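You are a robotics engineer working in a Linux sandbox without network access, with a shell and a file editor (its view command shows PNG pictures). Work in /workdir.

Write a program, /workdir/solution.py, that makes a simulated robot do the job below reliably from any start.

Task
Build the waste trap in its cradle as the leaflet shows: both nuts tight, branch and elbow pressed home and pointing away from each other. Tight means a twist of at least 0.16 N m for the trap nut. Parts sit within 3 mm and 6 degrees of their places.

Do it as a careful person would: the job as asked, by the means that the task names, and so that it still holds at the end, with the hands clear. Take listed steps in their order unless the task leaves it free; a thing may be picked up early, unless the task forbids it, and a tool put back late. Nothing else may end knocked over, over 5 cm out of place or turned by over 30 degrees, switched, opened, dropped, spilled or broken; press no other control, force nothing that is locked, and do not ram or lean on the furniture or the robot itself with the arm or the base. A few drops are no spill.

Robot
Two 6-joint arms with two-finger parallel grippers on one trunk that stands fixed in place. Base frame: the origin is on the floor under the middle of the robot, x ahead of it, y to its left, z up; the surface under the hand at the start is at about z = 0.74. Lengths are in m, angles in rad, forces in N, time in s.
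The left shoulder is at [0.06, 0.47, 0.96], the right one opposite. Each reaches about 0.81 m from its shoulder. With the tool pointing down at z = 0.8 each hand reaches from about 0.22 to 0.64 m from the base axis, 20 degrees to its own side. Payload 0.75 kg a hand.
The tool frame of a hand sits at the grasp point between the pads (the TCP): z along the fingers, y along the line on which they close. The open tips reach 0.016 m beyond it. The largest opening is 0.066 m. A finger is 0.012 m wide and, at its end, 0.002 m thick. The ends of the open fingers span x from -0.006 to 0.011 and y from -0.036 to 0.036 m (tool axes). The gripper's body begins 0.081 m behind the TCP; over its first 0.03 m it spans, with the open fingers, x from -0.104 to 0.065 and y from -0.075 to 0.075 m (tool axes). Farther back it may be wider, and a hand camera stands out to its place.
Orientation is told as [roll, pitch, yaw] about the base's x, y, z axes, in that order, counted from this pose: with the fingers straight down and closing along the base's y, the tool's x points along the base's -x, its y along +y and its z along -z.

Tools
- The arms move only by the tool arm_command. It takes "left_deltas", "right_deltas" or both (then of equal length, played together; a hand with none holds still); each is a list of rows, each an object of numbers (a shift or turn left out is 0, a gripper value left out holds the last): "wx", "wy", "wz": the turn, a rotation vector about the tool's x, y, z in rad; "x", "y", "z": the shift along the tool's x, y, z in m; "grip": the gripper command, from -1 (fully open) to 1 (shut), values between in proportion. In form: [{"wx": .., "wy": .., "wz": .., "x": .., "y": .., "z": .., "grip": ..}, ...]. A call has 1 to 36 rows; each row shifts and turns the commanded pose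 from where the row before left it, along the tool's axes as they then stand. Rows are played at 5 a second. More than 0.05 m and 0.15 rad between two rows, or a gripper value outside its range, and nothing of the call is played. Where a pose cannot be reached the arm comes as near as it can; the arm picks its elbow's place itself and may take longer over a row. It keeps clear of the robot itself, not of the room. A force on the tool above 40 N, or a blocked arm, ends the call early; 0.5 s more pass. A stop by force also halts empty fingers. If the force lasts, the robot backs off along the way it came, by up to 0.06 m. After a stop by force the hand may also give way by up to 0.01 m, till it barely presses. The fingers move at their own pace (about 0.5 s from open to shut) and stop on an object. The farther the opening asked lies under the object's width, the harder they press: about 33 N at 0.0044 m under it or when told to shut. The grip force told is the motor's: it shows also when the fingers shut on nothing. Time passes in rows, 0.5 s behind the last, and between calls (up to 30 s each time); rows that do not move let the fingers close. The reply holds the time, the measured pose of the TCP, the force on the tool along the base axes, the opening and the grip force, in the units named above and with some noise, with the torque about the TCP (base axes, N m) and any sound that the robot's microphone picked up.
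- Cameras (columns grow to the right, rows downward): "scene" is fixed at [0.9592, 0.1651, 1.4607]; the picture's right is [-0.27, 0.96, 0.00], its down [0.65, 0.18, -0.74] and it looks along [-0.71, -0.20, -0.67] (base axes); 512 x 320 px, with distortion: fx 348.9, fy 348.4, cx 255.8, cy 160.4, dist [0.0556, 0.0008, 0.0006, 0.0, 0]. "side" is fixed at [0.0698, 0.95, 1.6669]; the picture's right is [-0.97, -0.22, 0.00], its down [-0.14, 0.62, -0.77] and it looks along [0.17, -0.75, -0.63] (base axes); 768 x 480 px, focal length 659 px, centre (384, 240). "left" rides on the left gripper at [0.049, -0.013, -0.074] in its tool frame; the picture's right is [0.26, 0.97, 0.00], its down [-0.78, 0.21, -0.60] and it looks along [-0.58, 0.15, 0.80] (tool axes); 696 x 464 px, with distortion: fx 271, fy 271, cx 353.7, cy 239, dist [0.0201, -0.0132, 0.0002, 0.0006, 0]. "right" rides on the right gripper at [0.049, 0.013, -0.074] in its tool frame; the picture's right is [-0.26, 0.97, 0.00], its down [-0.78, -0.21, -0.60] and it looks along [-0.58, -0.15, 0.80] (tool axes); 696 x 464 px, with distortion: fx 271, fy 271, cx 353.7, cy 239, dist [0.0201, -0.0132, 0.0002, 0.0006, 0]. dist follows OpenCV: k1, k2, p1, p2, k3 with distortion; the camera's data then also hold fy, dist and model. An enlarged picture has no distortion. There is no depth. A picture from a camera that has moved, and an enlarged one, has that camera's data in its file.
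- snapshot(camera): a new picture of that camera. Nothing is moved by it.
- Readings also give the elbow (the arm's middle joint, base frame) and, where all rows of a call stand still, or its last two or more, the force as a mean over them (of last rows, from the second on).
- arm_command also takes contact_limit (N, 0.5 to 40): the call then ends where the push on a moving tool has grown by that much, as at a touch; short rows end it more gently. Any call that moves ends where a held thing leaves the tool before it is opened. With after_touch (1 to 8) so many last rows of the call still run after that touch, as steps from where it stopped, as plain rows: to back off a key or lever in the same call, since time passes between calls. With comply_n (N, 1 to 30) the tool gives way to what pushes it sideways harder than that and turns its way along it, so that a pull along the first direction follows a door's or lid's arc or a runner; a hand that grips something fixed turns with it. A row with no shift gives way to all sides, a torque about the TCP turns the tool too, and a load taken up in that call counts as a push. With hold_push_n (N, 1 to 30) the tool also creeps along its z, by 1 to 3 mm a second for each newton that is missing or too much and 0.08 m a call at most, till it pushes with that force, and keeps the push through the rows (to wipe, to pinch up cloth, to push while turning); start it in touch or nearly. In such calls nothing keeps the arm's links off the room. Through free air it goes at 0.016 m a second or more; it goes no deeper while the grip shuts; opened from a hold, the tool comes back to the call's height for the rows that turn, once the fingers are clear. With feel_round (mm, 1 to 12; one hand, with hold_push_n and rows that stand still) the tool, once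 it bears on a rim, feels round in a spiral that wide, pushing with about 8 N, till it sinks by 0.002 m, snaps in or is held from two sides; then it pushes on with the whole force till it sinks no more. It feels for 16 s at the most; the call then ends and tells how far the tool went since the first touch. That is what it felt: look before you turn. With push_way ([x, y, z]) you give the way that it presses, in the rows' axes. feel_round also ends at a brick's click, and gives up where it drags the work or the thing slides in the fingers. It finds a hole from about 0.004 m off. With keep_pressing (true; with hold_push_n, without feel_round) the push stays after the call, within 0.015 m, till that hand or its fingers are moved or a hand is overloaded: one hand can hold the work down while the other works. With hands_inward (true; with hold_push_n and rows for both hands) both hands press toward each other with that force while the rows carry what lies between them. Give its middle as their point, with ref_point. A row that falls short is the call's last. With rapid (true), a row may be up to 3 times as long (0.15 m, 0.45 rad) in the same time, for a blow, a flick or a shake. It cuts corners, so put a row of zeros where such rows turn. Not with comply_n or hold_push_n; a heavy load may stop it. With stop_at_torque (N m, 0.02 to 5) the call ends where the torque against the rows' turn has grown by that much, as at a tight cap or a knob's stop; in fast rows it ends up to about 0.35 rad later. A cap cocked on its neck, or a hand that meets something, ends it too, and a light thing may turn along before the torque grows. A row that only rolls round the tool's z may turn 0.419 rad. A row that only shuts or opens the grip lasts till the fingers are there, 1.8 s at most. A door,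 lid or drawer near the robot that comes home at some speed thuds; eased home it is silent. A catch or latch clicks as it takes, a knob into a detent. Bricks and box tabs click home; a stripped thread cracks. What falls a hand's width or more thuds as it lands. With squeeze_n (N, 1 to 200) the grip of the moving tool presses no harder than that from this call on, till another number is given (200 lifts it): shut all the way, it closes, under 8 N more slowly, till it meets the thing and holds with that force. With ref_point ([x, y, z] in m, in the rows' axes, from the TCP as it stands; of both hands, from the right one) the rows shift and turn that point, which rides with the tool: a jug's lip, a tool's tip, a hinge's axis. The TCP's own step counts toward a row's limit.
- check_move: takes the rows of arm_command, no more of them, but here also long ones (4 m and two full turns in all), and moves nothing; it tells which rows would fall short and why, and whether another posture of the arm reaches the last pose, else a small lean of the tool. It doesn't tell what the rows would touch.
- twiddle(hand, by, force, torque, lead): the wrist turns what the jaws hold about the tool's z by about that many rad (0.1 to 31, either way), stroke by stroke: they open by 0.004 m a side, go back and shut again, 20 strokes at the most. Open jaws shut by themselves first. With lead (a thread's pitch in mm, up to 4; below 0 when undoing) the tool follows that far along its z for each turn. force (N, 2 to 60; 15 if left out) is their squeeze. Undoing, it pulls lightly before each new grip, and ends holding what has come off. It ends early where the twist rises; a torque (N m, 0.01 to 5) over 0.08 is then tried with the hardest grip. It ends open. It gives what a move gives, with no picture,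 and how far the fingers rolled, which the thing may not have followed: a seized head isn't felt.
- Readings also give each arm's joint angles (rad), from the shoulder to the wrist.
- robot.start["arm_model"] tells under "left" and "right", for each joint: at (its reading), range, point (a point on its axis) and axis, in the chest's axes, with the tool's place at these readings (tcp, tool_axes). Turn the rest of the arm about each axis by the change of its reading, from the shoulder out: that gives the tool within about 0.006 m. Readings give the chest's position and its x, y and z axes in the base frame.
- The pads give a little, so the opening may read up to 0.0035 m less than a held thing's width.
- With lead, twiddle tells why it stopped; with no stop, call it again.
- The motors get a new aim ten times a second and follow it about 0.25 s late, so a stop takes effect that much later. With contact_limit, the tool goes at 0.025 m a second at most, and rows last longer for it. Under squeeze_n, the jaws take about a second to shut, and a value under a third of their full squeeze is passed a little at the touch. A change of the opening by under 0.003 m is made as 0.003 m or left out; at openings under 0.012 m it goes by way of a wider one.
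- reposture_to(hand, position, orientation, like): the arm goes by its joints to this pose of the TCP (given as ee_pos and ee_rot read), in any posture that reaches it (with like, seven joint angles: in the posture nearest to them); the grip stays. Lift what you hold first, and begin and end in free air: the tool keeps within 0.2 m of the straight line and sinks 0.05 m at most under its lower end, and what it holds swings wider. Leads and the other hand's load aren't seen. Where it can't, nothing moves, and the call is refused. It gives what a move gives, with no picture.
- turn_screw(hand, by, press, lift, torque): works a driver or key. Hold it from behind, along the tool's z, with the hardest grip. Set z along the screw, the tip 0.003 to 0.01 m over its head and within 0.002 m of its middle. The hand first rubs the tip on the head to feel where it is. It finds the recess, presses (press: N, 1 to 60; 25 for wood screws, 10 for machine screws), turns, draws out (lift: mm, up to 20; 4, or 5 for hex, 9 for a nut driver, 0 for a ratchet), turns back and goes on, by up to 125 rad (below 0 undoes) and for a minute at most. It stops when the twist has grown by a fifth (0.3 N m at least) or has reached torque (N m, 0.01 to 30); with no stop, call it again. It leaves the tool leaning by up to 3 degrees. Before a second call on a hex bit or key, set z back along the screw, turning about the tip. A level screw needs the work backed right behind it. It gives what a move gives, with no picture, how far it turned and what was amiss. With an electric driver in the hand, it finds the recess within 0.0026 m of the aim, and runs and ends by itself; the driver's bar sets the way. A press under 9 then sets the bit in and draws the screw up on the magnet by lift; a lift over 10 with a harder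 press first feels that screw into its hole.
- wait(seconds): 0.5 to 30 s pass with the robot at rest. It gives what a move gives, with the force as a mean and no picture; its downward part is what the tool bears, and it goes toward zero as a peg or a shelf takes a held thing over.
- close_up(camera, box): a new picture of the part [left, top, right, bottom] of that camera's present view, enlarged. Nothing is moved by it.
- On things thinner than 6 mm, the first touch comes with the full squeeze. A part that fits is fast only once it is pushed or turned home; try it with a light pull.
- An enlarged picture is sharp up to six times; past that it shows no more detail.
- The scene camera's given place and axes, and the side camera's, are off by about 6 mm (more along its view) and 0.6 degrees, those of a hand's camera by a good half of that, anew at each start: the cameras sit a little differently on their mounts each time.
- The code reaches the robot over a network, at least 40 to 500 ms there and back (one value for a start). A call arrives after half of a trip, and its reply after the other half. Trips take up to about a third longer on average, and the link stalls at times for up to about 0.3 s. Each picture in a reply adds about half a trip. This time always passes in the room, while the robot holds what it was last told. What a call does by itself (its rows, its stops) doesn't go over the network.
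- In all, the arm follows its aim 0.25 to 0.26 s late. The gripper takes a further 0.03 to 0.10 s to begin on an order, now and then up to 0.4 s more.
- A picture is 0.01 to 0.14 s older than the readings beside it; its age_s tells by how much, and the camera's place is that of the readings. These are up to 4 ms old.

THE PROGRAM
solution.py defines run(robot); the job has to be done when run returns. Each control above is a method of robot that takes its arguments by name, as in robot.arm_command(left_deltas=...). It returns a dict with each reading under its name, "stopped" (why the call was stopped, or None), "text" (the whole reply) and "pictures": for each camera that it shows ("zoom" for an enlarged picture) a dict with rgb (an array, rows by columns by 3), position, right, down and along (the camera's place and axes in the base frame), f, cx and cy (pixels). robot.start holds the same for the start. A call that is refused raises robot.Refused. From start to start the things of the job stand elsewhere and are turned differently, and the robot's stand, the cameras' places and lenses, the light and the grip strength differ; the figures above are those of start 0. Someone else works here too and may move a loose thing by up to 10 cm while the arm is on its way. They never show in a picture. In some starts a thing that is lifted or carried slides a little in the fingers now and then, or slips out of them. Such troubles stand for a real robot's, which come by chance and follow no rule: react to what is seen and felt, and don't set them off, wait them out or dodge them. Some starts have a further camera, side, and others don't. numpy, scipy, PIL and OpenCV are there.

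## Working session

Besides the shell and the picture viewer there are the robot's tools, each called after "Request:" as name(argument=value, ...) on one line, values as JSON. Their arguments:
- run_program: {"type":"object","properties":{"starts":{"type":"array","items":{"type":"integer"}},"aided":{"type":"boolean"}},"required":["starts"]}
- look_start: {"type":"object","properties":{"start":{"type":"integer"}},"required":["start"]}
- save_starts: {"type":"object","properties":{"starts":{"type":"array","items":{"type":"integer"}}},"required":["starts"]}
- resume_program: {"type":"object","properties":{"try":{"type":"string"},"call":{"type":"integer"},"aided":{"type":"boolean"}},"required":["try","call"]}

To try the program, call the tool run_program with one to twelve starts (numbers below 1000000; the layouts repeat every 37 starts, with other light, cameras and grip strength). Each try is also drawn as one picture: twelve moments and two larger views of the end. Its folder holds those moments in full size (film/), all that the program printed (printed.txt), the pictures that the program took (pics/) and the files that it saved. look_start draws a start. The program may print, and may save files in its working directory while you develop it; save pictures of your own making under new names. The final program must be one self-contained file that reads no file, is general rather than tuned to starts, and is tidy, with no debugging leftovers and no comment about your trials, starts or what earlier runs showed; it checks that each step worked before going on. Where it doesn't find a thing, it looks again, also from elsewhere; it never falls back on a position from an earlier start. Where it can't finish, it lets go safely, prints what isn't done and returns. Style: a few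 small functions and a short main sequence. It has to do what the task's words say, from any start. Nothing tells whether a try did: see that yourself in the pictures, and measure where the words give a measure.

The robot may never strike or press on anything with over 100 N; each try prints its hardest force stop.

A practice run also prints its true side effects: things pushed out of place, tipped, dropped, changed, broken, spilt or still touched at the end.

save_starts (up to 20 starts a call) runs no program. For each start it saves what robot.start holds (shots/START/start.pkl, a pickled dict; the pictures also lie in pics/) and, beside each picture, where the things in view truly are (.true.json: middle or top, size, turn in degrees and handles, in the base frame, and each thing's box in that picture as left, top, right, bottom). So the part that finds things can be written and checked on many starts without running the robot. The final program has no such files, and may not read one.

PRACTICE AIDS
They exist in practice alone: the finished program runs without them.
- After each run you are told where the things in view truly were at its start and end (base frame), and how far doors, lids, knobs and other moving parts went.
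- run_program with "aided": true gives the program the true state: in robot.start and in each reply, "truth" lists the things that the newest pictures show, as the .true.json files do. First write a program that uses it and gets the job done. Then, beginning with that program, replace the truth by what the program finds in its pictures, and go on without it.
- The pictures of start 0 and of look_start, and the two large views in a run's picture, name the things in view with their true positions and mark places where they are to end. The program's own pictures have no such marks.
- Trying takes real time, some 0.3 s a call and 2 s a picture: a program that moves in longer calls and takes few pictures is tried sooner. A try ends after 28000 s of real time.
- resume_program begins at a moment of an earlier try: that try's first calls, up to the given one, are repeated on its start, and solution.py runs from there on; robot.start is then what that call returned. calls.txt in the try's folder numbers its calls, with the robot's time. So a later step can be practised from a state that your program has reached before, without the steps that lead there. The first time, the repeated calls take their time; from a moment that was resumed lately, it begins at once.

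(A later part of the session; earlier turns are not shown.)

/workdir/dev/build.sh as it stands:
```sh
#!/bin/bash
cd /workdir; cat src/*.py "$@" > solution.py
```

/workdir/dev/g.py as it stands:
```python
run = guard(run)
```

```bash
cd /workdir && cat src/80_handling.py src/90_main.py
```

```text
# ---------------------------------------------------------------- picking and placing

def standoff(bench, arm, tool, wrist):
    """A tool pose drawn back till no part is beside or between the fingers, as far as there is room."""
    x, y, z = apply(inv(tool), np.vstack([thing.skin for thing in bench.things()])).T
    nearest = z[(np.abs(x - .005) < .02) & (np.abs(y) < .046) & (z > -.08)].min(initial=-.003)
    tools = tool @ shift(np.outer(np.linspace(-.045, nearest - .042, 6), Z))
    room = bench.clearance(tools, hand_points(OPEN))
    free = (arm.kin.ease(tools, wrist) > .1) & (room > min(room[0], .01) - .003)
    return tools[np.flatnonzero(free).max(initial=0)]


def reach(bench, thing, planner):
    """Sets the open fingers about a part, planning anew till it is seen to lie as expected. Returns the grasp."""
    for _ in range(5):
        grasp = planner()
        if not grasp:
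            raise Trouble("no hand can get at it")
        arm, planned = grasp.arm, thing.at @ grasp.at
        arm.grip(opening(grasp.width))
        bench.travel(arm, arm.joints(standoff(bench, arm, planned, grasp.wrist), grasp.wrist))
        watch(bench, arm, thing, .03)
        change = inv(planned) @ thing.at @ grasp.at
        if norm(change[:3, 3]) < .012 and norm(rotvec(change)) < 9 * DEG:
            break
    else:
        raise Trouble("it looks different from each side")
    bench.tried_grasps.append(planned)
    move_to(arm, thing.at @ grasp.at @ shift(-.022 * Z))
    watch(bench, arm, thing)
    move_to(arm, thing.at @ grasp.at @ shift(-.004 * (grasp.width < .01) * Z))
    align(bench, thing, grasp)
    return grasp


def watch(bench, arm, thing, span=.012):
    if relook(bench, arm, thing, span) is False and relook(bench, arm, thing, 2 * span) is False:
        raise Trouble("it is no longer where it was")


def move_to(arm, T):
    if norm(rotvec(inv(arm.tool) @ T)) > 20 * DEG:
        raise Trouble("it does not lie as it seemed to")
    if not arm.glide(arm.line(T, .006)):
        raise Trouble("the hand met something")


def align(bench, thing, grasp):
    """Corrects the fingers till they are seen at their place about a part."""
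    arm, within = grasp.arm, np.array([2, 2, .55] if grasp.width < .01 else [2.5, 2.5, 2.5]) * MM
    for attempt in range(14):
        relook(bench, arm, thing, .012)
        miss = apply(grasp.at, TIP) - apply(inv(thing.at) @ arm.tool, TIP)
        log('  miss', miss * 1e3)
        if (np.abs(miss) < within * (1 + attempt / 12)).all():
            return
        if norm(miss) < .007:
            arm.nudge(thing.at @ grasp.at, apply(arm.tool, TIP))
        elif attempt < 3:
            move_to(arm, thing.at @ grasp.at)
        else:
            break
    raise Trouble("the fingers do not get to their place")


def clasp(grasp, squeeze=200):
    grasp.arm.grip(0, squeeze_n=squeeze); st(grasp.arm, 'shut')
    if not max(grasp.width - .009, .001) < grasp.arm.gap < 1.06 * grasp.width + .003:
        raise Trouble("the fingers did not close on it")


def let_go(bench, arm):
    """Opens the fingers and draws them clear. From a pinch they open wide, which frees a tip that is wedged in."""
    pinch, arm.load = arm.gap < .012, None
    arm.grip(.029 if pinch else opening(arm.gap + .002))
    clear = shift(.05 * Z) @ arm.tool if pinch else standoff(bench, arm, arm.tool, arm.wrist)
    arm.glide(arm.line(clear, .005), free=False); log('clear', (arm.tool[:3, 3] - clear[:3, 3]) * 1e3)


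def carried(arm):
    """The load where it is now."""
    if arm.gap < .001:
        arm.load = None
        raise Trouble("it has slipped out of the fingers")
    return Thing(arm.load.shape, arm.tool @ arm.load.at)


def sight(bench, arm, seat=None):
    """Corrects the load's pose in the hand from a picture. Tells where that shows the seat's mouth, if it does."""
    load = carried(arm)
    others, mouth = bench.around(load), apply(seat.base.at, seat.mouth) if seat else load.middle
    view = arm.look(np.vstack([load.skin, mouth + WASHER.skin - .02 * Z]), .015)
    results = [view.fit(load, others)]
    for angle in np.array([0, -12, 12, -25, 25]) * DEG if results[0][1] < .62 else ():
        pivot = arm.tool @ about(PAD, turn(Y, angle)) @ inv(arm.tool)
        seen, score = view.track(Thing(load.shape, pivot @ load.at), others, .012)
        results.append((seen, score - .04))
    load, score = best_of(results, 1)[0]
    log('  load %.2f' % score, 'gap', arm.gap, (inv(arm.tool) @ load.at - arm.load.at)[:3, 3] * 1e3, load.at[:2, 2] / DEG)
    if score > .38:
        arm.load.at = inv(arm.tool) @ load.at
    if not seat: draw(view, [load], 'sight', bench)
    if seat:
        nuts = [part for part in bench.built if part.shape is NUT and seat.base.distance(part.middle) < .02]
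        base, others = Thing(joined(seat.base, *nuts), seat.base.at), [load, *bench.around(seat.base, *nuts)]
        base, score = (view.fit(base, others, freedom=(.002, .008)) if seat.base is bench.bend else
                       view.fit(base, others, (4, 2.5, 1.6, 1, .6, .4), (.005, .03)) if nuts else
                       view.track(base, others, .01))
        seen = apply(base.at, seat.mouth)
        log('  base %.2f' % score, (seen - mouth) * 1e3, base.at[:2, 2] / DEG); draw(view, [load, base], 'sight', bench)
        return seen if score > .3 and abs(seen[2] - mouth[2]) < .005 else None


def pick(bench, thing, seat):
    """Lifts a loose part in a grasp that suits a seat. Returns the arm."""
    grasp = reach(bench, thing, lambda: plan(bench, thing, seat))
    arm = grasp.arm
    clasp(grasp)
    bench.loose.remove(thing)
    arm.load = Thing(thing.shape, inv(arm.tool) @ thing.at)
    arm.glide(arm.line(shift(.03 * Z) @ arm.tool))
    sight(bench, arm)
    log('FREE', apply(inv(arm.load.at), finger_points(0, [TIP[2]]))[..., 2].min() * 1e3)
    if thing.shape is WASHER and apply(inv(arm.load.at), finger_points(0, [TIP[2]]))[..., 2].min() < .0022:
        raise Trouble("it is pinched too deep to go over the pipe")
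    return arm


def carry(bench, arm, seats):
    """Brings the load over the handiest of some seats, and returns that seat."""
    ways = [placing(bench, arm, inv(arm.load.at)[None], arm.gap, seat) for seat in seats]
    i = np.argmin([cost[0] + .5 * i for i, (cost, _, _) in enumerate(ways)])
    (cost,), (tool,), (wrist,) = ways[i]
    if not np.isfinite(cost):
        raise Trouble("it can't be brought to its seat as it is held")
    log('carry', i, cost, wrist, 'lean %.0f' % (angle_between(tool[:3, 2], -Z) / DEG), 'yaw %.0f' % (yaw_of(tool @ arm.load.at) / DEG))
    bench.travel(arm, arm.joints(shift(.024 * Z) @ tool, wrist))
    return seats[i]


def lower(bench, arm, seat):
    """Guides the load onto its base by sight and down along it. A washer is only started, and slides on by itself;
    if it tips in the fingers, it has caught on the rim and is lifted again."""
    pushes, soft, mouth = 0, arm.load.shape is WASHER, apply(seat.base.at, seat.mouth)
    for attempt in range(40):
        seen, load = sight(bench, arm, seat), carried(arm)
        mouth = mouth if seen is None else seen
        lip = (load.at @ inv(seat.rest))[:3, 3]
        aside, height = norm((lip - mouth)[:2]), lip[2] - mouth[2]
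        over = shift(mouth - lip) @ about(lip, swing(load.at[:3, 2], Z)) @ arm.tool
        if not attempt or not pushes and height > .0005:
            hanging = arm.load.at[:3, 2]
        caught = soft and angle_between(hanging, arm.load.at[:3, 2]) > (1.2 + attempt / 20) * DEG
        log('lower', (lip - mouth) * 1e3, ((arm.aim - arm.q) * 1e3).round(), 'tip %.1f' % (angle_between(hanging, arm.load.at[:3, 2]) / DEG))
        if soft and pushes and not caught and aside < .0016 and height < min(-.0028 + .0003 * pushes, -.0017):
            return
        if not soft and height < -.0035 and aside < min(-height, .006):
            return arm.glide(arm.line(shift(-seat.depth * Z) @ over, .004), free=False)
        if height > .009 or aside > .005:
            arm.glide(arm.line(shift((.006 if height > .009 else .012) * Z) @ over, .004), free=height > .002)
            pushes = 0
        elif pushes < 4 and not caught and aside < (.003 if height < -.001 else .0016 if pushes else .0011):
            arm.nudge(shift(min(height - .002, -.002 if soft else -.004) * Z) @ over, lip)
            pushes += 1
        else:
            arm.nudge(shift(.0025 * Z) @ over, lip)
            pushes = 0
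    raise Trouble("it does not find its seat")


def put_down(bench, arm, seats):
    """Sets the load on the board, as a loose part."""
    seat = carry(bench, arm, seats)
    sight(bench, arm)
    load = carried(arm)
    level = about(load.middle, swing(load.at[:3, :3] @ seat.rest[2, :3], Z))
    arm.glide(arm.line(shift((BOARD - apply(level, load.skin)[:, 2].min()) * Z) @ level @ arm.tool, .004), free=False)
    st(arm, 'put down'); log((carried(arm).skin[:, 2].min() - BOARD) * 1e3)
    bench.loose.append(carried(arm))
    let_go(bench, arm)


def free_hands(bench):
    """Leaves the hands empty and clear of the work."""
    for arm in bench.arms:
        with contextlib.suppress(Trouble):
            if arm.load:
                arm.glide(arm.line(shift(.03 * Z) @ arm.tool, .006), free=False)
                put_down(bench, arm, spare_seats(bench, carried(arm)))
        with contextlib.suppress(Trouble):
            if not is_parked(arm):
                let_go(bench, arm)
                bench.steer(arm, parking(arm))


def relay(bench, thing):
    """Moves a part to where it is easier to take."""
    seats = spare_seats(bench, thing)
    plans = [plan(bench, thing, seat) for seat in seats]
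    i = np.argmin([grasp.cost + .5 * i if grasp else np.inf for i, grasp in enumerate(plans)])
    log('RELAY', i, seats[i].mouth)
    put_down(bench, pick(bench, thing, seats[i]), seats[i:] + seats[:i])


def bring(bench, shape, seat):
    """Finds a part and sets it on its base, by way of the board if no single grasp will do."""
    def handy(part):
        grasp = plan(bench, part, seat)
        return bool(grasp) and grasp.cost < CRAMPED

    for relays_left in (2, 1, 0):
        thing = locate(bench, shape, apply(seat.base.at, seat.mouth), handy)
        if handy(thing) or not relays_left:
            break
        relay(bench, thing)
    arm = pick(bench, thing, seat)
    carry(bench, arm, [seat])
    follow(bench, arm)
    lower(bench, arm, seat); st(arm, 'down')
    bench.newest = [carried(arm)]
    let_go(bench, arm)


def spot_on_seat(bench, arm, shape, seat, yaw):
    """The part that a picture shows somewhere on its way down the base, or None."""
    turns = AROUND if shape is ELBOW else [turn(Z, yaw)]
    poses = np.array([shift(final_place(seat)[:3, 3] + height * Z) @ T for T in turns
                      for height in np.arange(-.001, seat.depth + seat.home + .004, .006)])
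    view, others = arm.look(apply(poses, shape.skin[::9]).reshape(-1, 3), .015), bench.around(seat.base, *bench.newest)
    seen = best_of([view.fit(Thing(shape, at), [seat.base, *others], (4, 2.5, 1.6, 1, .6, .4), (.004, lean))
                    for at in poses for lean in ((.01, .3) if shape is WASHER else (.1,))], 1)[0][0]
    seen, score = view.orient(seen, [seat.base, *others])
    log('SEAT', NAMES[shape], '%.2f' % score, (seen.at - final_place(seat))[:2, 3] * 1e3, 'short %.1f' % (shortfall(seen, seat) * 1e3), seen.at[:2, 2] / DEG, 'yaw %.1f' % (yaw_of(inv(seat.rest) @ seen.at) / DEG)); draw(view, [seen], 'seat', bench)
    return Thing(shape, steadied(seen, seen.at)) if is_real(view, seen, score - .05) else None


def on_seat(bench, shape, seat):
    """Looks for a part on its base, if need be from several sides. One that only lies on top counts as loose.
    The branch's spigot is believed only where it was expected, or where it is seen twice."""
    yaws, found, trap_seen = [yaw_of(thing.at) for thing in bench.newest], None, False
    for swivel in (0, 45, -45):
        target = apply(final_place(seat), shape.middle) + (seat.depth + seat.home) / 2 * Z
        arm = bench.nearest_arm(target)
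        arm.grip(OPEN)
        bench.travel(arm, bench.viewpoint(arm, target, .19, 20, swivel))
        trap_seen |= follow(bench, arm)
        seen = spot_on_seat(bench, arm, shape, seat, yaws[0] if yaws else 0)
        if seen:
            found = seen
            if shape is not BRANCH or any(abs(wrap(yaw - yaw_of(seen.at))) < 20 * DEG for yaw in yaws):
                break
            yaws.append(yaw_of(seen.at))
    if not found and not trap_seen:
        raise Trouble("the trap is no longer where it was")
    bench.newest = []
    if found:
        high_side = shortfall(found, seat) + .021 * norm(found.at[:2, 2])
        seated = norm((found.at - final_place(seat))[:2, 3]) < .01 and high_side < seat.depth + seat.home - .0015
        (bench.newest if seated else bench.loose).append(found)
    return found if bench.newest else None


# ---------------------------------------------------------------- finishing a part on its base

def yaw_of(T):
    return np.arctan2(T[1, 0], T[0, 0])


def arc(arm, thing, angle, drop=0):
    """Joint angles that swing the tool about a part's upright axis."""
    parts = np.linspace(0, 1, int(abs(angle) / .12) + 2)[1:]
    return arm.joints(shift(-drop * parts[:, None] * Z) @ about(thing.at[:3, 3], turn(Z, angle * parts)) @ arm.tool)


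def sink(bench, thing, seat):
    """Tells whether a part is down. If not, it is taken again and eased down."""
    if shortfall(thing, seat) < .004:
        return True
    grasp = reach(bench, thing, lambda: swing_plan(bench, thing, seat))
    clasp(grasp)
    grasp.arm.glide(grasp.arm.line(shift((seat.home - shortfall(thing, seat)) * Z) @ grasp.arm.tool, .004), free=False)
    let_go(bench, grasp.arm)
    return False


def shove(bench, washer, seat):
    """Tells whether a washer is down. If not, a fingertip on either side of the pipe pushes it there."""
    if shortfall(washer, seat) < .007:
        return True
    pipe, top = seat.base, apply(inv(seat.base.at), washer.skin)[:, 2].max()
    drop = top - (seat.mouth[2] - seat.depth) - .008
    arm = reach(bench, pipe, lambda: poke_plan(bench, pipe, top + .004, .044, drop, washer)).arm
    start = arm.tool
    for depth in (*np.arange(.014, drop, .02), drop):
        arm.glide(arm.line(shift(-depth * Z) @ start, .004), free=False); st(arm, 'shoved')
        if arm.tool[2, 3] > start[2, 3] - depth + .005:
            break
    let_go(bench, arm)
    return False


def stroke(arm, path, twists):
    """Turns a nut along a path. Tells whether it met a firm twist; `twists` gathers the readings of free running."""
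    for piece in np.array_split(path, (len(path) + 6) // 7):
        whole = arm.glide(piece, free=False, stop_at_torque=.22)
        twist = arm.reply[arm.name + "_moment"][2]
        log('   piece', whole, twist, arm.gap)
        if not whole or twist > np.median(twists or [.2]) + .22:
            return whole or "torque" in (arm.reply["stopped"] or "")
        twists.append(twist)
    return False


def tighten(bench, nut, seat):
    """Screws a nut down, stroke by stroke, till it is deep on its thread and firm in two strokes running."""
    if shortfall(nut, seat) > seat.home + .006:
        return sink(bench, nut, seat)
    grasp = reach(bench, nut, lambda: swing_plan(bench, nut, seat, -240 * DEG))
    arm, twists, firm, first = grasp.arm, [], 0, shortfall(nut, seat)
    for _ in range(int(10 * np.pi / -grasp.swing) + 4):
        clasp(grasp, 15)
        angle = max(grasp.swing, -35 * DEG) if firm else grasp.swing
        path = np.vstack([arm.q, arc(arm, nut, angle, -.003 * angle / (2 * np.pi))])
        firm = firm + 1 if stroke(arm, path[1:], twists) else 0
        done = norm(path - arm.q, axis=1).argmin()
        st(arm, 'stroke %d/%d h %.1f firm %d' % (done, len(path), (nut.at[2, 3] - RIM) * 1e3, firm))
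        if firm > 1 and shortfall(nut, seat) < max(.0045, first - .0055):
            let_go(bench, arm)
            return True
        arm.grip(OPEN)
        arm.glide(path[done::-1])
        align(bench, nut, grasp)
    raise Trouble("it does not get tight")


def twist(bench, thing, seat):
    """Tells whether a part on its pipe points the right way. If not, it is turned as far as one grasp allows."""
    miss = yaw_of(seat.rest @ inv(thing.at))
    if abs(miss) < 3 * DEG:
        return True
    grasp = reach(bench, thing, lambda: swing_plan(bench, thing, seat, miss))
    clasp(grasp)
    before = grasp.arm.tool
    grasp.arm.glide(arc(grasp.arm, thing, grasp.swing), free=False)
    thing.at = thing.at @ turn(Z, rotvec(grasp.arm.tool @ inv(before))[2]); st(grasp.arm, 'twisted %.1f' % (rotvec(grasp.arm.tool @ inv(before))[2] / DEG))
    let_go(bench, grasp.arm)
    return False


def press(arm):
    """Pushes harder and harder till a snap is heard, or with all that the arm gives. Tells whether the hand held."""
    start = arm.tool[2, 3]
    for force in (8, 14, 18, 22, 26, 30):
        arm.push(force); st(arm, 'press %d' % force)
        snapped, slipped = "snap" in arm.reply["text"], arm.tool[2, 3] < start - .035
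        if snapped or slipped or arm.reply["stopped"]:
            break
    arm.relax()
    return snapped or not slipped


def press_home(bench, thing, seat):
    """Aims the branch or the elbow and presses it home: the elbow in the grip, the branch with the tips in its bore."""
    if not twist(bench, thing, seat):
        return False
    if thing.shape is BRANCH:
        arm = reach(bench, thing, lambda: poke_plan(bench, thing, .068, .028, .016, thing)).arm
        try:
            pressed = press(arm)
        finally:
            arm.grip(.012)
            arm.glide(arm.line(shift(.05 * Z) @ arm.tool, .005), free=False)
    else:
        grasp = reach(bench, thing, lambda: swing_plan(bench, thing, seat))
        clasp(grasp)
        pressed = press(grasp.arm)
        let_go(bench, grasp.arm)
    thing = on_seat(bench, thing.shape, seat)
    return pressed and thing and shortfall(thing, seat) < .003 and abs(yaw_of(inv(seat.rest) @ thing.at)) < 4.5 * DEG



# ---------------------------------------------------------------- the job

def install(bench, shape, seat, finish):
    """Brings a part to its seat and finishes it there; each further try goes by what is seen on the seat."""
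    bench.tried_grasps, troubles = [], collections.Counter()
    for attempt in range(16):
        try:
            thing = on_seat(bench, shape, seat) if attempt else None
            if not thing:
                bring(bench, shape, seat)
            elif finish(bench, thing, seat):
                bench.newest = []
                bench.built.append(Thing(shape, final_place(seat)))
                save_state(bench, NAMES[shape])
                return bench.built[-1]
        except Trouble as trouble:
            log('TROUBLE', NAMES[shape], trouble); print('trouble', NAMES[shape], trouble)
            troubles[str(trouble)] += 1
            if troubles[str(trouble)] > 3:
                raise
            free_hands(bench)
    raise Trouble("it does not stay in its place")


def build(bench):
    """Follows the leaflet: pipes, washers, nuts, branch, elbow. The long pipe goes over the blue band."""
    find_bend(bench)
    side = calibrate(bench); save_state(bench, 'calibrated')
    ways, lengths = (side, -side), (.105, .072)
    pipes = [install(bench, shape, Seat(bench.bend, .045 * way * Y, .03), sink)
             for shape, way in zip((LONG_PIPE, SHORT_PIPE), ways)]
    for pipe, length in zip(pipes, lengths):
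        install(bench, WASHER, Seat(pipe, length * Z, length - .03), shove)
    for pipe, length in zip(pipes, lengths):
        install(bench, NUT, Seat(pipe, length * Z, length - .0475, .0094, shift(-.0195 * Z)), tighten)
    for shape, pipe, length, way in zip((BRANCH, ELBOW), pipes, lengths, ways):
        outward = turn(Z, yaw_of(bench.bend.at) + way * np.pi / 2)
        install(bench, shape, Seat(pipe, length * Z, .012, .008, outward), press_home)


STEPS = ["long pipe", "short pipe", "first washer", "second washer", "first nut", "second nut", "branch", "elbow"]


def run(robot):
    bench = Bench(robot)
    try:
        build(bench)
    except Trouble as trouble:
        step, *rest = STEPS[len(bench.built):]
        print(f"Not done: {step} ({trouble})", *rest, sep=", ")
    finally:
        free_hands(bench)
```

```bash
cd /workdir && dev/build.sh dev/rec.py dev/g.py && python -c "import ast;ast.parse(open('solution.py').read())" && cp -r src dev/src_044
```

```text
(no output)
```

Request:
run_program(starts=[40,47,49,57,60,67,39,42,43,45,46,48])

```text
start 40: the program ran to its end; ended at 1362 s after 894 calls; force stops 1, the hardest at 40 N; side effects: none; picture: runs/044_start40/film.png
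truly, at the start (base frame, m): long pipe middle [0.424, -0.118, 0.81], turned -15.0 degrees; sealing washer middle [0.44, 0.1, 0.771], turned -90.0 degrees; short pipe middle [0.436, -0.259, 0.794], turned 91.0 degrees; sealing washer middle [0.44, -0.2, 0.771], turned -90.0 degrees; trap nut middle [0.476, 0.193, 0.769], turned -81.0 degrees; appliance branch middle [0.475, 0.307, 0.769], turned 52.0 degrees; trap nut middle [0.627, -0.091, 0.769], turned -73.0 degrees; outlet elbow middle [0.624, -0.44, 0.762], turned -6.0 degrees; trap bend middle [0.55, -0.05, 0.811], turned -90.0 degrees; waste trap board middle [0.51, -0.05, 0.782], turned -90.0 degrees
truly, at the end (base frame, m): long pipe middle [0.536, -0.003, 0.885], turned -3.0 degrees; sealing washer middle [0.536, -0.003, 0.866], turned -113.0 degrees; short pipe middle [0.535, -0.092, 0.869], turned 42.0 degrees; sealing washer middle [0.534, -0.093, 0.866], turned -179.0 degrees; trap nut middle [0.535, -0.093, 0.863], turned 89.0 degrees; appliance branch middle [0.536, 0.014, 0.95], turned -90.0 degrees; trap nut middle [0.536, -0.003, 0.863], turned -37.0 degrees; outlet elbow middle [0.535, -0.103, 0.92], turned -90.0 degrees
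trouble nut the right arm is stopped on its way

start 47: the program ran to its end; ended at 2030 s after 1396 calls; force stops 0; side effects: trap branch on the floor; picture: runs/044_start47/film.png
truly, at the start (base frame, m): long pipe middle [0.589, 0.224, 0.81], turned -64.0 degrees; sealing washer middle [0.39, 0.2, 0.771], turned -90.0 degrees; short pipe middle [0.617, -0.243, 0.794], turned -145.0 degrees; sealing washer middle [0.39, -0.1, 0.771], turned -90.0 degrees; trap nut middle [0.308, 0.212, 0.769], turned -98.0 degrees; appliance branch middle [0.373, 0.414, 0.769], turned 14.0 degrees; trap nut middle [0.324, -0.281, 0.769], turned -41.0 degrees; outlet elbow middle [0.36, -0.218, 0.782], turned -21.0 degrees; trap bend middle [0.5, 0.05, 0.811], turned -90.0 degrees; waste trap board middle [0.46, 0.05, 0.782], turned -90.0 degrees
truly, at the end (base frame, m): long pipe middle [0.499, 0.095, 0.885], turned -95.0 degrees; sealing washer middle [0.499, 0.094, 0.866], turned -75.0 degrees; short pipe middle [0.5, 0.005, 0.869], turned -66.0 degrees; sealing washer middle [0.5, 0.005, 0.866], turned 70.0 degrees; trap nut middle [0.5, 0.095, 0.863], turned -179.0 degrees; appliance branch middle [1.407, 0.558, 0.02], turned -49.0 degrees; trap nut middle [0.5, 0.005, 0.863], turned -140.0 degrees; outlet elbow middle [0.36, -0.218, 0.782], turned -21.0 degrees
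trouble washer it is pinched too deep to go over the pipe
trouble washer it does not find its seat
trouble branch the left arm is stopped on its way
trouble branch it is nowhere to be seen
trouble branch it is nowhere to be seen
trouble branch it is nowhere to be seen
trouble branch it is nowhere to be seen
Not done: branch (it is nowhere to be seen), elbow

start 49: the program ran to its end; ended at 1155 s after 686 calls; force stops 0; side effects: none; picture: runs/044_start49/film.png
truly, at the start (base frame, m): long pipe middle [0.255, 0.301, 0.81], turned 130.0 degrees; sealing washer middle [0.34, 0.25, 0.771], turned -90.0 degrees; short pipe middle [0.434, -0.023, 0.794], turned 28.0 degrees; sealing washer middle [0.34, -0.05, 0.771], turned -90.0 degrees; trap nut middle [0.382, 0.36, 0.769], turned 18.0 degrees; appliance branch middle [0.385, 0.467, 0.77], turned -174.0 degrees; trap nut middle [0.315, 0.11, 0.769], turned -71.0 degrees; outlet elbow middle [0.55, -0.193, 0.782], turned 115.0 degrees; trap bend middle [0.45, 0.1, 0.811], turned -90.0 degrees
truly, at the end (base frame, m): long pipe middle [0.45, 0.145, 0.885], turned 135.0 degrees; sealing washer middle [0.45, 0.145, 0.866], turned -91.0 degrees; short pipe middle [0.451, 0.056, 0.869], turned 23.0 degrees; sealing washer middle [0.45, 0.056, 0.866], turned -83.0 degrees; trap nut middle [0.45, 0.056, 0.863], turned -25.0 degrees; appliance branch middle [0.45, 0.162, 0.95], turned -88.0 degrees; trap nut middle [0.45, 0.146, 0.863], turned -20.0 degrees; outlet elbow middle [0.45, 0.046, 0.92], turned -92.0 degrees

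start 57: the program ran to its end; ended at 1387 s after 643 calls; force stops 0; side effects: none; picture: runs/044_start57/film.png
truly, at the start (base frame, m): long pipe middle [0.212, 0.295, 0.81], turned -54.0 degrees; sealing washer middle [0.29, 0.15, 0.771], turned -90.0 degrees; short pipe middle [0.512, -0.159, 0.794], turned -175.0 degrees; sealing washer middle [0.29, -0.15, 0.771], turned -90.0 degrees; trap nut middle [0.403, 0.13, 0.769], turned 177.0 degrees; appliance branch middle [0.498, 0.283, 0.777], turned -28.0 degrees; trap nut middle [0.232, 0.008, 0.769], turned -142.0 degrees; outlet elbow middle [0.401, -0.151, 0.782], turned 61.0 degrees; trap bend middle [0.4, 0.0, 0.811], turned -90.0 degrees; waste trap board middle [0.36, 0.0, 0.782], turned -90.0 degrees; leaflet middle [0.695, 0.038, 0.873], turned -90.0 degrees
truly, at the end (base frame, m): long pipe middle [0.401, 0.046, 0.885], turned 0.0 degrees; sealing washer middle [0.401, 0.046, 0.866], turned 94.0 degrees; short pipe middle [0.4, -0.044, 0.869], turned -26.0 degrees; sealing washer middle [0.4, -0.044, 0.866], turned -89.0 degrees; trap nut middle [0.4, 0.046, 0.863], turned -171.0 degrees; appliance branch middle [0.401, 0.062, 0.95], turned -91.0 degrees; trap nut middle [0.4, -0.044, 0.863], turned 59.0 degrees; outlet elbow middle [0.4, -0.054, 0.92], turned -90.0 degrees

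start 60: the program ran to its end; ended at 2258 s after 1179 calls; force stops 0; side effects: none; picture: runs/044_start60/film.png
truly, at the start (base frame, m): long pipe middle [0.419, -0.086, 0.81], turned -40.0 degrees; sealing washer middle [0.44, 0.05, 0.771], turned -90.0 degrees; short pipe middle [0.515, -0.392, 0.794], turned 158.0 degrees; sealing washer middle [0.44, -0.25, 0.771], turned -90.0 degrees; trap nut middle [0.393, 0.223, 0.769], turned 39.0 degrees; appliance branch middle [0.64, 0.159, 0.777], turned 160.0 degrees; trap nut middle [0.42, -0.433, 0.769], turned -143.0 degrees; outlet elbow middle [0.654, -0.404, 0.781], turned -2.0 degrees; trap bend middle [0.55, -0.1, 0.811], turned -90.0 degrees; waste trap board middle [0.51, -0.1, 0.782], turned -90.0 degrees
truly, at the end (base frame, m): long pipe middle [0.55, -0.054, 0.885], turned -1.0 degrees; sealing washer middle [0.55, -0.053, 0.866], turned -124.0 degrees; short pipe middle [0.551, -0.144, 0.869], turned -148.0 degrees; sealing washer middle [0.551, -0.144, 0.866], turned 145.0 degrees; trap nut middle [0.551, -0.144, 0.863], turned -16.0 degrees; appliance branch middle [0.551, -0.037, 0.95], turned -90.0 degrees; trap nut middle [0.551, -0.054, 0.863], turned 23.0 degrees; outlet elbow middle [0.552, -0.154, 0.92], turned -89.0 degrees

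start 67: the program ran to its end; ended at 1078 s after 643 calls; force stops 0; side effects: none; picture: runs/044_start67/film.png
truly, at the start (base frame, m): long pipe middle [0.329, 0.03, 0.81], turned -4.0 degrees; sealing washer middle [0.29, 0.2, 0.771], turned -90.0 degrees; short pipe middle [0.473, 0.158, 0.794], turned -53.0 degrees; sealing washer middle [0.29, -0.1, 0.771], turned -90.0 degrees; trap nut middle [0.396, 0.211, 0.769], turned 165.0 degrees; appliance branch middle [0.241, 0.357, 0.777], turned 91.0 degrees; trap nut middle [0.514, -0.248, 0.769], turned -80.0 degrees; outlet elbow middle [0.345, -0.181, 0.782], turned -44.0 degrees; trap bend middle [0.4, 0.05, 0.811], turned -90.0 degrees; waste trap board middle [0.36, 0.05, 0.782], turned -90.0 degrees; leaflet middle [0.688, 0.081, 0.873], turned -90.0 degrees
truly, at the end (base frame, m): long pipe middle [0.4, 0.096, 0.885], turned 30.0 degrees; sealing washer middle [0.401, 0.095, 0.866], turned -123.0 degrees; short pipe middle [0.401, 0.006, 0.869], turned 3.0 degrees; sealing washer middle [0.401, 0.006, 0.866], turned 148.0 degrees; trap nut middle [0.4, 0.096, 0.863], turned -120.0 degrees; appliance branch middle [0.401, 0.112, 0.95], turned -92.0 degrees; trap nut middle [0.4, 0.006, 0.863], turned -57.0 degrees; outlet elbow middle [0.4, -0.004, 0.92], turned -93.0 degrees

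start 39: the program ran to its end; ended at 1374 s after 684 calls; force stops 0; side effects: none; picture: runs/044_start39/film.png
truly, at the start (base frame, m): long pipe middle [0.219, 0.097, 0.81], turned -103.0 degrees; sealing washer middle [0.29, 0.0, 0.771], turned -90.0 degrees; short pipe middle [0.379, -0.488, 0.794], turned -12.0 degrees; sealing washer middle [0.29, -0.3, 0.771], turned -90.0 degrees; trap nut middle [0.273, 0.215, 0.763], turned 51.0 degrees; appliance branch middle [0.4, 0.185, 0.777], turned 170.0 degrees; trap nut middle [0.509, -0.174, 0.769], turned 7.0 degrees; outlet elbow middle [0.597, -0.478, 0.762], turned 10.0 degrees; trap bend middle [0.4, -0.15, 0.811], turned -90.0 degrees; waste trap board middle [0.36, -0.15, 0.782], turned -90.0 degrees; leaflet middle [0.671, -0.111, 0.873], turned -95.0 degrees
truly, at the end (base frame, m): long pipe middle [0.4, -0.105, 0.885], turned -134.0 degrees; sealing washer middle [0.4, -0.105, 0.866], turned -103.0 degrees; short pipe middle [0.401, -0.194, 0.869], turned 1.0 degrees; sealing washer middle [0.401, -0.194, 0.866], turned -86.0 degrees; trap nut middle [0.401, -0.194, 0.863], turned -13.0 degrees; appliance branch middle [0.4, -0.088, 0.95], turned -89.0 degrees; trap nut middle [0.4, -0.104, 0.863], turned 6.0 degrees; outlet elbow middle [0.4, -0.204, 0.92], turned -91.0 degrees; trap bend middle [0.4, -0.149, 0.811], turned -90.0 degrees

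start 42: the program ran to its end; ended at 1519 s after 831 calls; force stops 0; side effects: none; picture: runs/044_start42/film.png
truly, at the start (base frame, m): long pipe middle [0.552, 0.021, 0.81], turned 103.0 degrees; sealing washer middle [0.34, 0.25, 0.771], turned -90.0 degrees; short pipe middle [0.367, -0.207, 0.794], turned -10.0 degrees; sealing washer middle [0.34, -0.05, 0.771], turned -90.0 degrees; trap nut middle [0.339, 0.322, 0.769], turned 69.0 degrees; appliance branch middle [0.545, 0.396, 0.777], turned 123.0 degrees; trap nut middle [0.282, -0.196, 0.769], turned 76.0 degrees; outlet elbow middle [0.518, -0.24, 0.782], turned 76.0 degrees; trap bend middle [0.45, 0.1, 0.811], turned -90.0 degrees; waste trap board middle [0.41, 0.1, 0.782], turned -90.0 degrees
truly, at the end (base frame, m): long pipe middle [0.45, 0.145, 0.885], turned 111.0 degrees; sealing washer middle [0.45, 0.146, 0.866], turned -1.0 degrees; short pipe middle [0.451, 0.056, 0.869], turned 44.0 degrees; sealing washer middle [0.451, 0.056, 0.866], turned -97.0 degrees; trap nut middle [0.45, 0.146, 0.863], turned 89.0 degrees; appliance branch middle [0.45, 0.162, 0.95], turned -89.0 degrees; trap nut middle [0.451, 0.056, 0.863], turned 174.0 degrees; outlet elbow middle [0.45, 0.046, 0.92], turned -92.0 degrees
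trouble elbow it does not find its seat

start 43: the program ran to its end; ended at 1451 s after 792 calls; force stops 1, the hardest at 40 N; side effects: none; picture: runs/044_start43/film.png
truly, at the start (base frame, m): long pipe middle [0.299, 0.248, 0.81], turned -66.0 degrees; sealing washer middle [0.34, 0.05, 0.771], turned -90.0 degrees; short pipe middle [0.256, -0.301, 0.794], turned 8.0 degrees; sealing washer middle [0.34, -0.25, 0.771], turned -90.0 degrees; trap nut middle [0.369, 0.134, 0.769], turned -79.0 degrees; appliance branch middle [0.519, 0.273, 0.77], turned -152.0 degrees; trap nut middle [0.326, -0.147, 0.769], turned 128.0 degrees; outlet elbow middle [0.379, -0.477, 0.762], turned -137.0 degrees; trap bend middle [0.45, -0.1, 0.811], turned -90.0 degrees; waste trap board middle [0.41, -0.1, 0.782], turned -90.0 degrees
truly, at the end (base frame, m): long pipe middle [0.451, -0.055, 0.885], turned -62.0 degrees; sealing washer middle [0.45, -0.055, 0.866], turned -37.0 degrees; short pipe middle [0.451, -0.145, 0.869], turned 24.0 degrees; sealing washer middle [0.45, -0.145, 0.866], turned -66.0 degrees; trap nut middle [0.45, -0.145, 0.863], turned 8.0 degrees; appliance branch middle [0.451, -0.038, 0.95], turned -92.0 degrees; trap nut middle [0.45, -0.055, 0.863], turned 68.0 degrees; outlet elbow middle [0.45, -0.155, 0.92], turned -90.0 degrees
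trouble long the right arm is stopped on its way

start 45: the program ran to its end; ended at 1060 s after 640 calls; force stops 0; side effects: none; picture: runs/044_start45/film.png
truly, at the start (base frame, m): long pipe middle [0.385, 0.34, 0.81], turned 143.0 degrees; sealing washer middle [0.34, 0.2, 0.771], turned -90.0 degrees; short pipe middle [0.316, 0.055, 0.794], turned -111.0 degrees; sealing washer middle [0.34, -0.1, 0.771], turned -90.0 degrees; trap nut middle [0.273, 0.288, 0.769], turned -136.0 degrees; appliance branch middle [0.532, 0.328, 0.777], turned 22.0 degrees; trap nut middle [0.265, -0.241, 0.769], turned -97.0 degrees; outlet elbow middle [0.467, -0.272, 0.781], turned 127.0 degrees; trap bend middle [0.45, 0.05, 0.811], turned -90.0 degrees; waste trap board middle [0.41, 0.05, 0.782], turned -90.0 degrees; leaflet middle [0.713, 0.062, 0.873], turned -90.0 degrees
truly, at the end (base frame, m): long pipe middle [0.449, 0.096, 0.885], turned 0.0 degrees; sealing washer middle [0.45, 0.096, 0.866], turned -61.0 degrees; short pipe middle [0.451, 0.006, 0.869], turned 143.0 degrees; sealing washer middle [0.451, 0.006, 0.866], turned 171.0 degrees; trap nut middle [0.45, 0.096, 0.863], turned -145.0 degrees; appliance branch middle [0.45, 0.112, 0.95], turned -89.0 degrees; trap nut middle [0.451, 0.006, 0.863], turned 132.0 degrees; outlet elbow middle [0.45, -0.004, 0.92], turned -92.0 degrees

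start 46: the program ran to its end; ended at 1324 s after 737 calls; force stops 0; side effects: none; picture: runs/044_start46/film.png
truly, at the start (base frame, m): long pipe middle [0.546, 0.224, 0.81], turned 142.0 degrees; sealing washer middle [0.34, 0.25, 0.771], turned -90.0 degrees; short pipe middle [0.33, 0.1, 0.794], turned 180.0 degrees; sealing washer middle [0.34, -0.05, 0.771], turned -90.0 degrees; trap nut middle [0.267, 0.267, 0.769], turned -16.0 degrees; appliance branch middle [0.602, 0.403, 0.768], turned -96.0 degrees; trap nut middle [0.494, -0.018, 0.769], turned 82.0 degrees; outlet elbow middle [0.269, 0.019, 0.782], turned -64.0 degrees; trap bend middle [0.45, 0.1, 0.811], turned -90.0 degrees; waste trap board middle [0.41, 0.1, 0.782], turned -90.0 degrees
truly, at the end (base frame, m): long pipe middle [0.449, 0.145, 0.885], turned 150.0 degrees; sealing washer middle [0.449, 0.145, 0.866], turned -128.0 degrees; short pipe middle [0.45, 0.056, 0.869], turned -179.0 degrees; sealing washer middle [0.45, 0.055, 0.866], turned -89.0 degrees; trap nut middle [0.45, 0.146, 0.863], turned 25.0 degrees; appliance branch middle [0.45, 0.162, 0.95], turned -93.0 degrees; trap nut middle [0.45, 0.056, 0.863], turned 95.0 degrees; outlet elbow middle [0.45, 0.046, 0.92], turned -90.0 degrees
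trouble washer the fingers did not close on it
trouble washer the left arm is stopped on its way

start 48: the program ran to its end; ended at 1236 s after 632 calls; force stops 0; side effects: none; picture: runs/044_start48/film.png
truly, at the start (base frame, m): long pipe middle [0.211, 0.26, 0.81], turned 68.0 degrees; sealing washer middle [0.29, 0.25, 0.771], turned -90.0 degrees; short pipe middle [0.396, -0.127, 0.794], turned 76.0 degrees; sealing washer middle [0.29, -0.05, 0.771], turned -90.0 degrees; trap nut middle [0.341, 0.386, 0.769], turned -99.0 degrees; appliance branch middle [0.247, 0.089, 0.777], turned 127.0 degrees; trap nut middle [0.481, -0.161, 0.769], turned -135.0 degrees; outlet elbow middle [0.519, 0.093, 0.782], turned 100.0 degrees; trap bend middle [0.4, 0.1, 0.811], turned -90.0 degrees; waste trap board middle [0.36, 0.1, 0.782], turned -90.0 degrees; leaflet middle [0.688, 0.18, 0.873], turned -81.0 degrees
truly, at the end (base frame, m): long pipe middle [0.4, 0.145, 0.885], turned 65.0 degrees; sealing washer middle [0.4, 0.144, 0.866], turned 178.0 degrees; short pipe middle [0.4, 0.054, 0.869], turned 75.0 degrees; sealing washer middle [0.4, 0.054, 0.866], turned -99.0 degrees; trap nut middle [0.4, 0.145, 0.863], turned -160.0 degrees; appliance branch middle [0.4, 0.161, 0.95], turned -89.0 degrees; trap nut middle [0.4, 0.055, 0.863], turned -106.0 degrees; outlet elbow middle [0.4, 0.045, 0.92], turned -90.0 degrees
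trouble short it is no longer where it was
```

```bash
cd /workdir; cat dev/lg.sh; for s in 40 43 46 47; do echo "== $s"; grep -n -B6 -A2 "^JUMP" runs/044_start$s/log.txt | cut -c1-260; done
```

```text
#!/bin/bash
# lg.sh RUN FROM TO : compact log between picture call numbers
awk -v a=$2 -v b=$3 '/^   # /{n=$2; if(n>=a&&n<=b) printf " #%s\n", n; next} n>=a-1 && n<b {printf "%s | ", $0}' runs/$1/log.txt | sed 's/lead \[[^]]*\]//g; s/np.float64//g' | tr -s ' ' | cut -c1-${4:-260}
== 40
413-shut t 448.1 tcp [ 651.37 -117.14  793.01] lead [ 54. -25.  -4.  10.   6.   4.] F [8.9, -11.1, 1.2] M [0.81, 0.52, 0.69] gap 0.0065 29.2 
414-  load 0.75 gap 0.0065 [ 2.74 -2.9  -2.87] [1.99 0.69]
415-   # 346 sight
416-FREE 15.691731950841417
417-carry 0 0.0 1 lean 37 yaw 30
418-ROUTE [-75.99 -37.24 -30.12 -31.39 -31.84 -32.17 -33.  ] room [-2.   -7.93 24.  ] 5 48
419:JUMP [ 0.42 -0.25  0.5   0.55  0.91 -0.87] [ 0.42 -0.56  0.54  0.48  1.13 -0.76] stopped (right hand): the force on the tool passed its limit at 40 N (the readings are from after the stop); the commanded pose is now the measured one
420-TROUBLE nut the right arm is stopped on its way
421-carry 0 0.0 1 lean 37 yaw 30
== 43
76-  miss [0.77 0.8  1.42]
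77-shut t 181.7 tcp [295.56 245.44 843.47] lead [  1.  -4. -26.   4.  17.  -2.] F [7.7, 14.9, 3.5] M [-0.48, 0.18, 0.13] gap 0.0385 28.0 
78-  load 0.89 gap 0.0385 [1.63 1.   0.82] [-0.56  0.86]
79-   # 93 sight
80-FREE 73.56978175113132
81-carry 0 0.0 1 lean 52 yaw -0
82:JUMP [ 1.22 -0.33  0.39  0.18  0.67  2.87] [ 1.22 -0.83  0.47  0.11  1.06  2.96] stopped (right hand): the force on the tool passed its limit at 40 N (the readings are from after the stop); the commanded pose is now the measured one
83-TROUBLE long the right arm is stopped on its way
84-carry 0 0.0 1 lean 52 yaw 15
== 46
218-  miss [ 0.62  0.21 -0.64]
219-shut t 287.6 tcp [367.54 253.59 791.3 ] lead [ -3. -24.  -2.   3.   1.   0.] F [7.6, -3.8, 0.5] M [0.09, 0.25, 0.06] gap 0.0026 33.1 
220-  load 0.88 gap 0.0026 [ 0.1  -0.19  1.03] [-6.11 -0.41]
221-   # 191 sight
222-FREE 3.1461824496716098
223-carry 0 0.0 1 lean 5 yaw 30
224:JUMP [-0.6  -1.19  1.71 -0.02  1.02 -2.18] [-0.6  -1.3   1.59 -0.02  1.27 -2.18] stopped (left hand): the held thing left the tool; the commanded pose is now the measured one
225-TROUBLE washer the left arm is stopped on its way
226-clear [ 0.79  0.46 -3.59]
== 47
977-  miss [ 0.35  0.6  -1.37]
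978-shut t 1216.7 tcp [387.01 428.79 773.72] lead [  6.   2. -12.   0.  -1.   2.] F [-10.2, 4.0, 5.5] M [-0.16, 0.01, 0.04] gap 0.0465 32.7 
979-  load 0.74 gap 0.0465 [-0.73  1.26  0.31] [  4.04 -52.66]
980-   # 797 sight
981-FREE 1.4731922884492938
982-carry 0 0.5314384904849159 1 lean 45 yaw -180
983:JUMP [-0.37 -1.34  1.67  0.46  1.35  1.02] [-0.37 -1.41  1.6   0.43  1.48  1.08] stopped (left hand): the held thing left the tool; the commanded pose is now the measured one
984-TROUBLE branch the left arm is stopped on its way
985-clear [ 0.06  1.55 -3.38]
```

View /workdir/runs/044_start47/film.png

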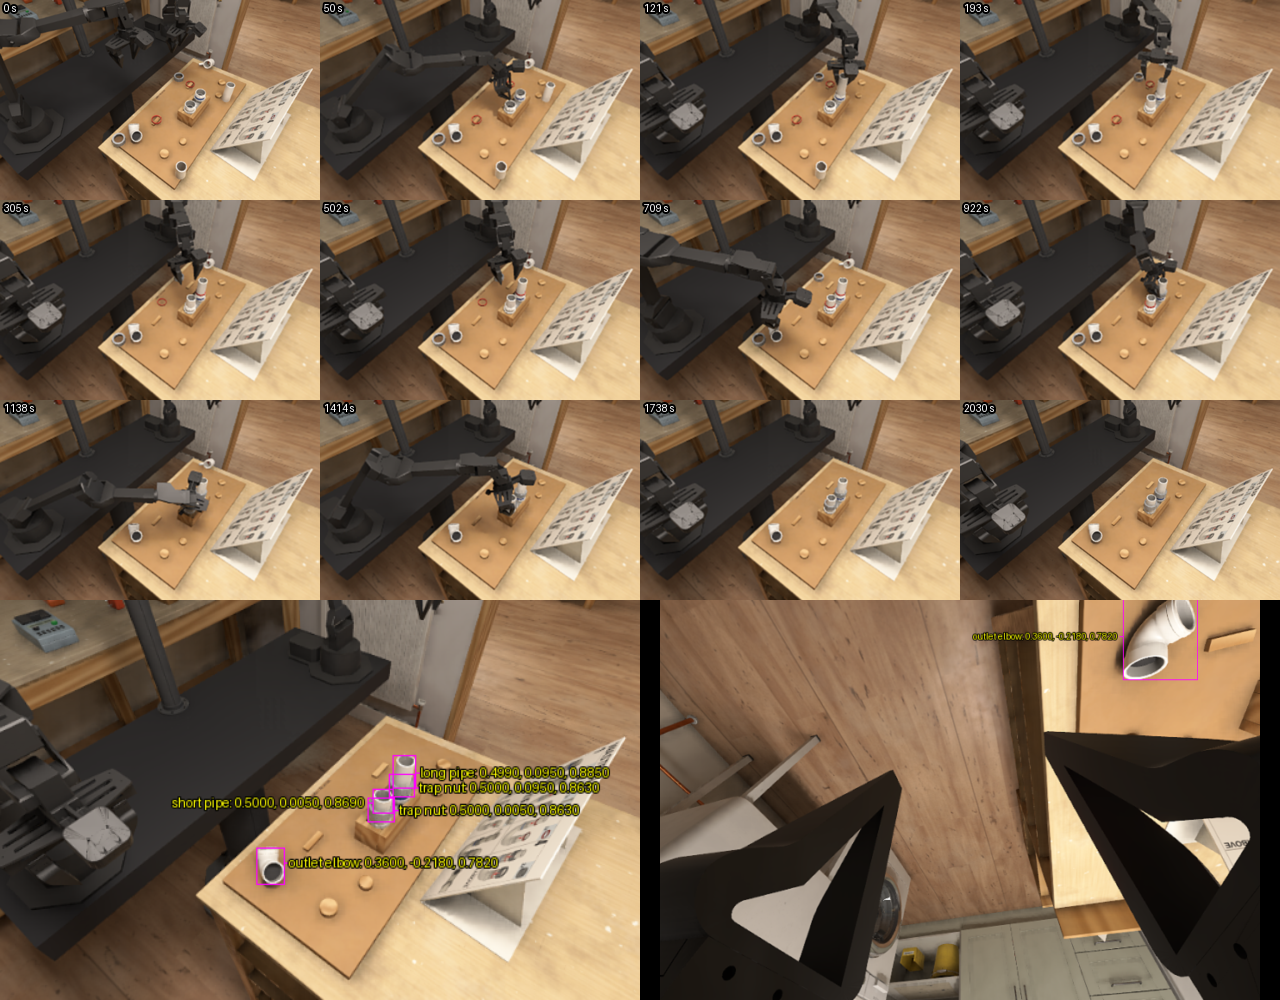

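```bash
cd /workdir && sed -n 960,1010p runs/044_start47/log.txt | cut -c1-220; grep -n -E "^ *(79[0-9]|80[0-5])\b" runs/044_start47/calls.txt | cut -c1-250; ls runs/044_start47 | grep -E "^v(7[89]|80|81)"
```

```text
shut t 1185.5 tcp [497.67   1.64 872.46] lead [ -2. -11.  -9.   6.  -1.   0.] F [-25.0, -18.6, -0.1] M [0.09, -0.41, -0.25] gap 0.0549 12.6 
STOP stopped in row 3 (right hand): the torque grew by the amount asked; the commanded pose is now the measured one ["right joints allow a turn about the tool's z of: [4.189, -1.745]", 'stopped in row 3 (right hand): the
   piece False -0.39 0.0543
stroke 2/7 h -10.0 firm 2 t 1187.0 tcp [497.65   1.12 874.23] lead [  2. -24.  -6.   6.  -0.   6.] F [-20.5, -15.3, -2.1] M [0.14, -0.23, -0.39] gap 0.0546 16.0 stopped in row 3 (right hand): the torque grew by the amoun
clear [-1.36 -1.52 -7.22]
== state 783 nut
plan branch left cost 1.5 pitch 45 lean 21 [ 0.  0. 12.] 1
relook branch True 0.75 [ 0.27  2.17 -0.24] [371.21 413.86 772.63]
   # 787 relook
plan branch left cost 1.5 pitch 45 lean 22 [ 0.  0. 12.] 1
plan branch left cost 1.5 pitch 45 lean 22 [ 0.  0. 12.] 1
relook branch True 0.73 [ 0.08 -1.06 -0.03] [371.3  412.8  772.61]
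   # 790 relook
relook branch True 0.75 [ 0.2  -0.13 -0.59] [371.5  412.66 772.02]
   # 792 relook
relook branch True 0.74 [0.62 0.24 0.78] [372.12 412.91 772.8 ]
   # 794 relook
  miss [ 0.35  0.6  -1.37]
shut t 1216.7 tcp [387.01 428.79 773.72] lead [  6.   2. -12.   0.  -1.   2.] F [-10.2, 4.0, 5.5] M [-0.16, 0.01, 0.04] gap 0.0465 32.7 
  load 0.74 gap 0.0465 [-0.73  1.26  0.31] [  4.04 -52.66]
   # 797 sight
FREE 1.4731922884492938
carry 0 0.5314384904849159 1 lean 45 yaw -180
JUMP [-0.37 -1.34  1.67  0.46  1.35  1.02] [-0.37 -1.41  1.6   0.43  1.48  1.08] stopped (left hand): the held thing left the tool; the commanded pose is now the measured one
TROUBLE branch the left arm is stopped on its way
clear [ 0.06  1.55 -3.38]
FOLLOW 0.80 [-0.33  1.5   0.48] [ 0.03 -0.04  0.65]
   # 805 follow
SEAT branch 0.19 [  1.39 -10.98] short 2.3 [ 6.78 10.43] yaw -29.6
   # 806 seat
FOLLOW 0.78 [-0.24 -0.5   0.13] [-0.   -0.12  0.63]
   # 809 follow
SEAT branch 0.25 [ 3.41 -4.22] short 22.5 [-4.    7.54] yaw 2.6
   # 810 seat
FOLLOW 0.77 [1.53 1.23 0.09] [ 0.17 -0.17  0.67]
   # 813 follow
SEAT branch 0.22 [-4.09 -4.5 ] short 21.5 [ 6.43 -0.73] yaw 18.9
   # 814 seat
   # 817 wide
   # 820 wide
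identify False [0.25 0.1  0.78] [('branch', np.float64(0.0)), ('branch', np.float64(0.0)), ('elbow', np.float64(0.0)), ('elbow', np.float64(0.0))]
identify True [0.25 0.1  0.78] [('branch', np.float64(0.13)), ('branch', np.float64(0.13)), ('branch', np.float64(0.12)), ('branch', np.float64(0.12))]
   # 821 ident
   # 824 wide
   # 828 wide
   # 831 wide
   # 834 wide
   # 837 wide
identify False [0.25 0.31 0.78] [('branch', np.float64(0.0)), ('branch', np.float64(0.0)), ('elbow', np.float64(0.0)), ('elbow', np.float64(0.0))]
identify True [0.25 0.31 0.78] [('branch', np.float64(0.0)), ('branch', np.float64(0.0)), ('branch', np.float64(0.0)), ('branch', np.float64(0.0))]
   # 838 ident
790:790 1208.0 s close_up
791:791 1212.1 s arm_command
792:792 1212.2 s close_up
793:793 1214.3 s arm_command
794:794 1214.4 s close_up
795:795 1216.7 s arm_command
796:796 1218.1 s arm_command
797:797 1218.2 s close_up
798:798 1220.2 s reposture_to
799:799 1222.2 s arm_command
800:800 1223.4 s arm_command
801:801 1226.5 s arm_command
802:802 1228.1 s reposture_to
803:803 1229.3 s arm_command
804:804 1231.0 s reposture_to
805:805 1231.8 s close_up
v787_relook.jpg
v790_relook.jpg
v792_relook.jpg
v794_relook.jpg
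v797_sight.jpg
v805_follow.jpg
v806_seat.jpg
v809_follow.jpg
v810_seat.jpg
v813_follow.jpg
v814_seat.jpg
v817_wide.jpg
```

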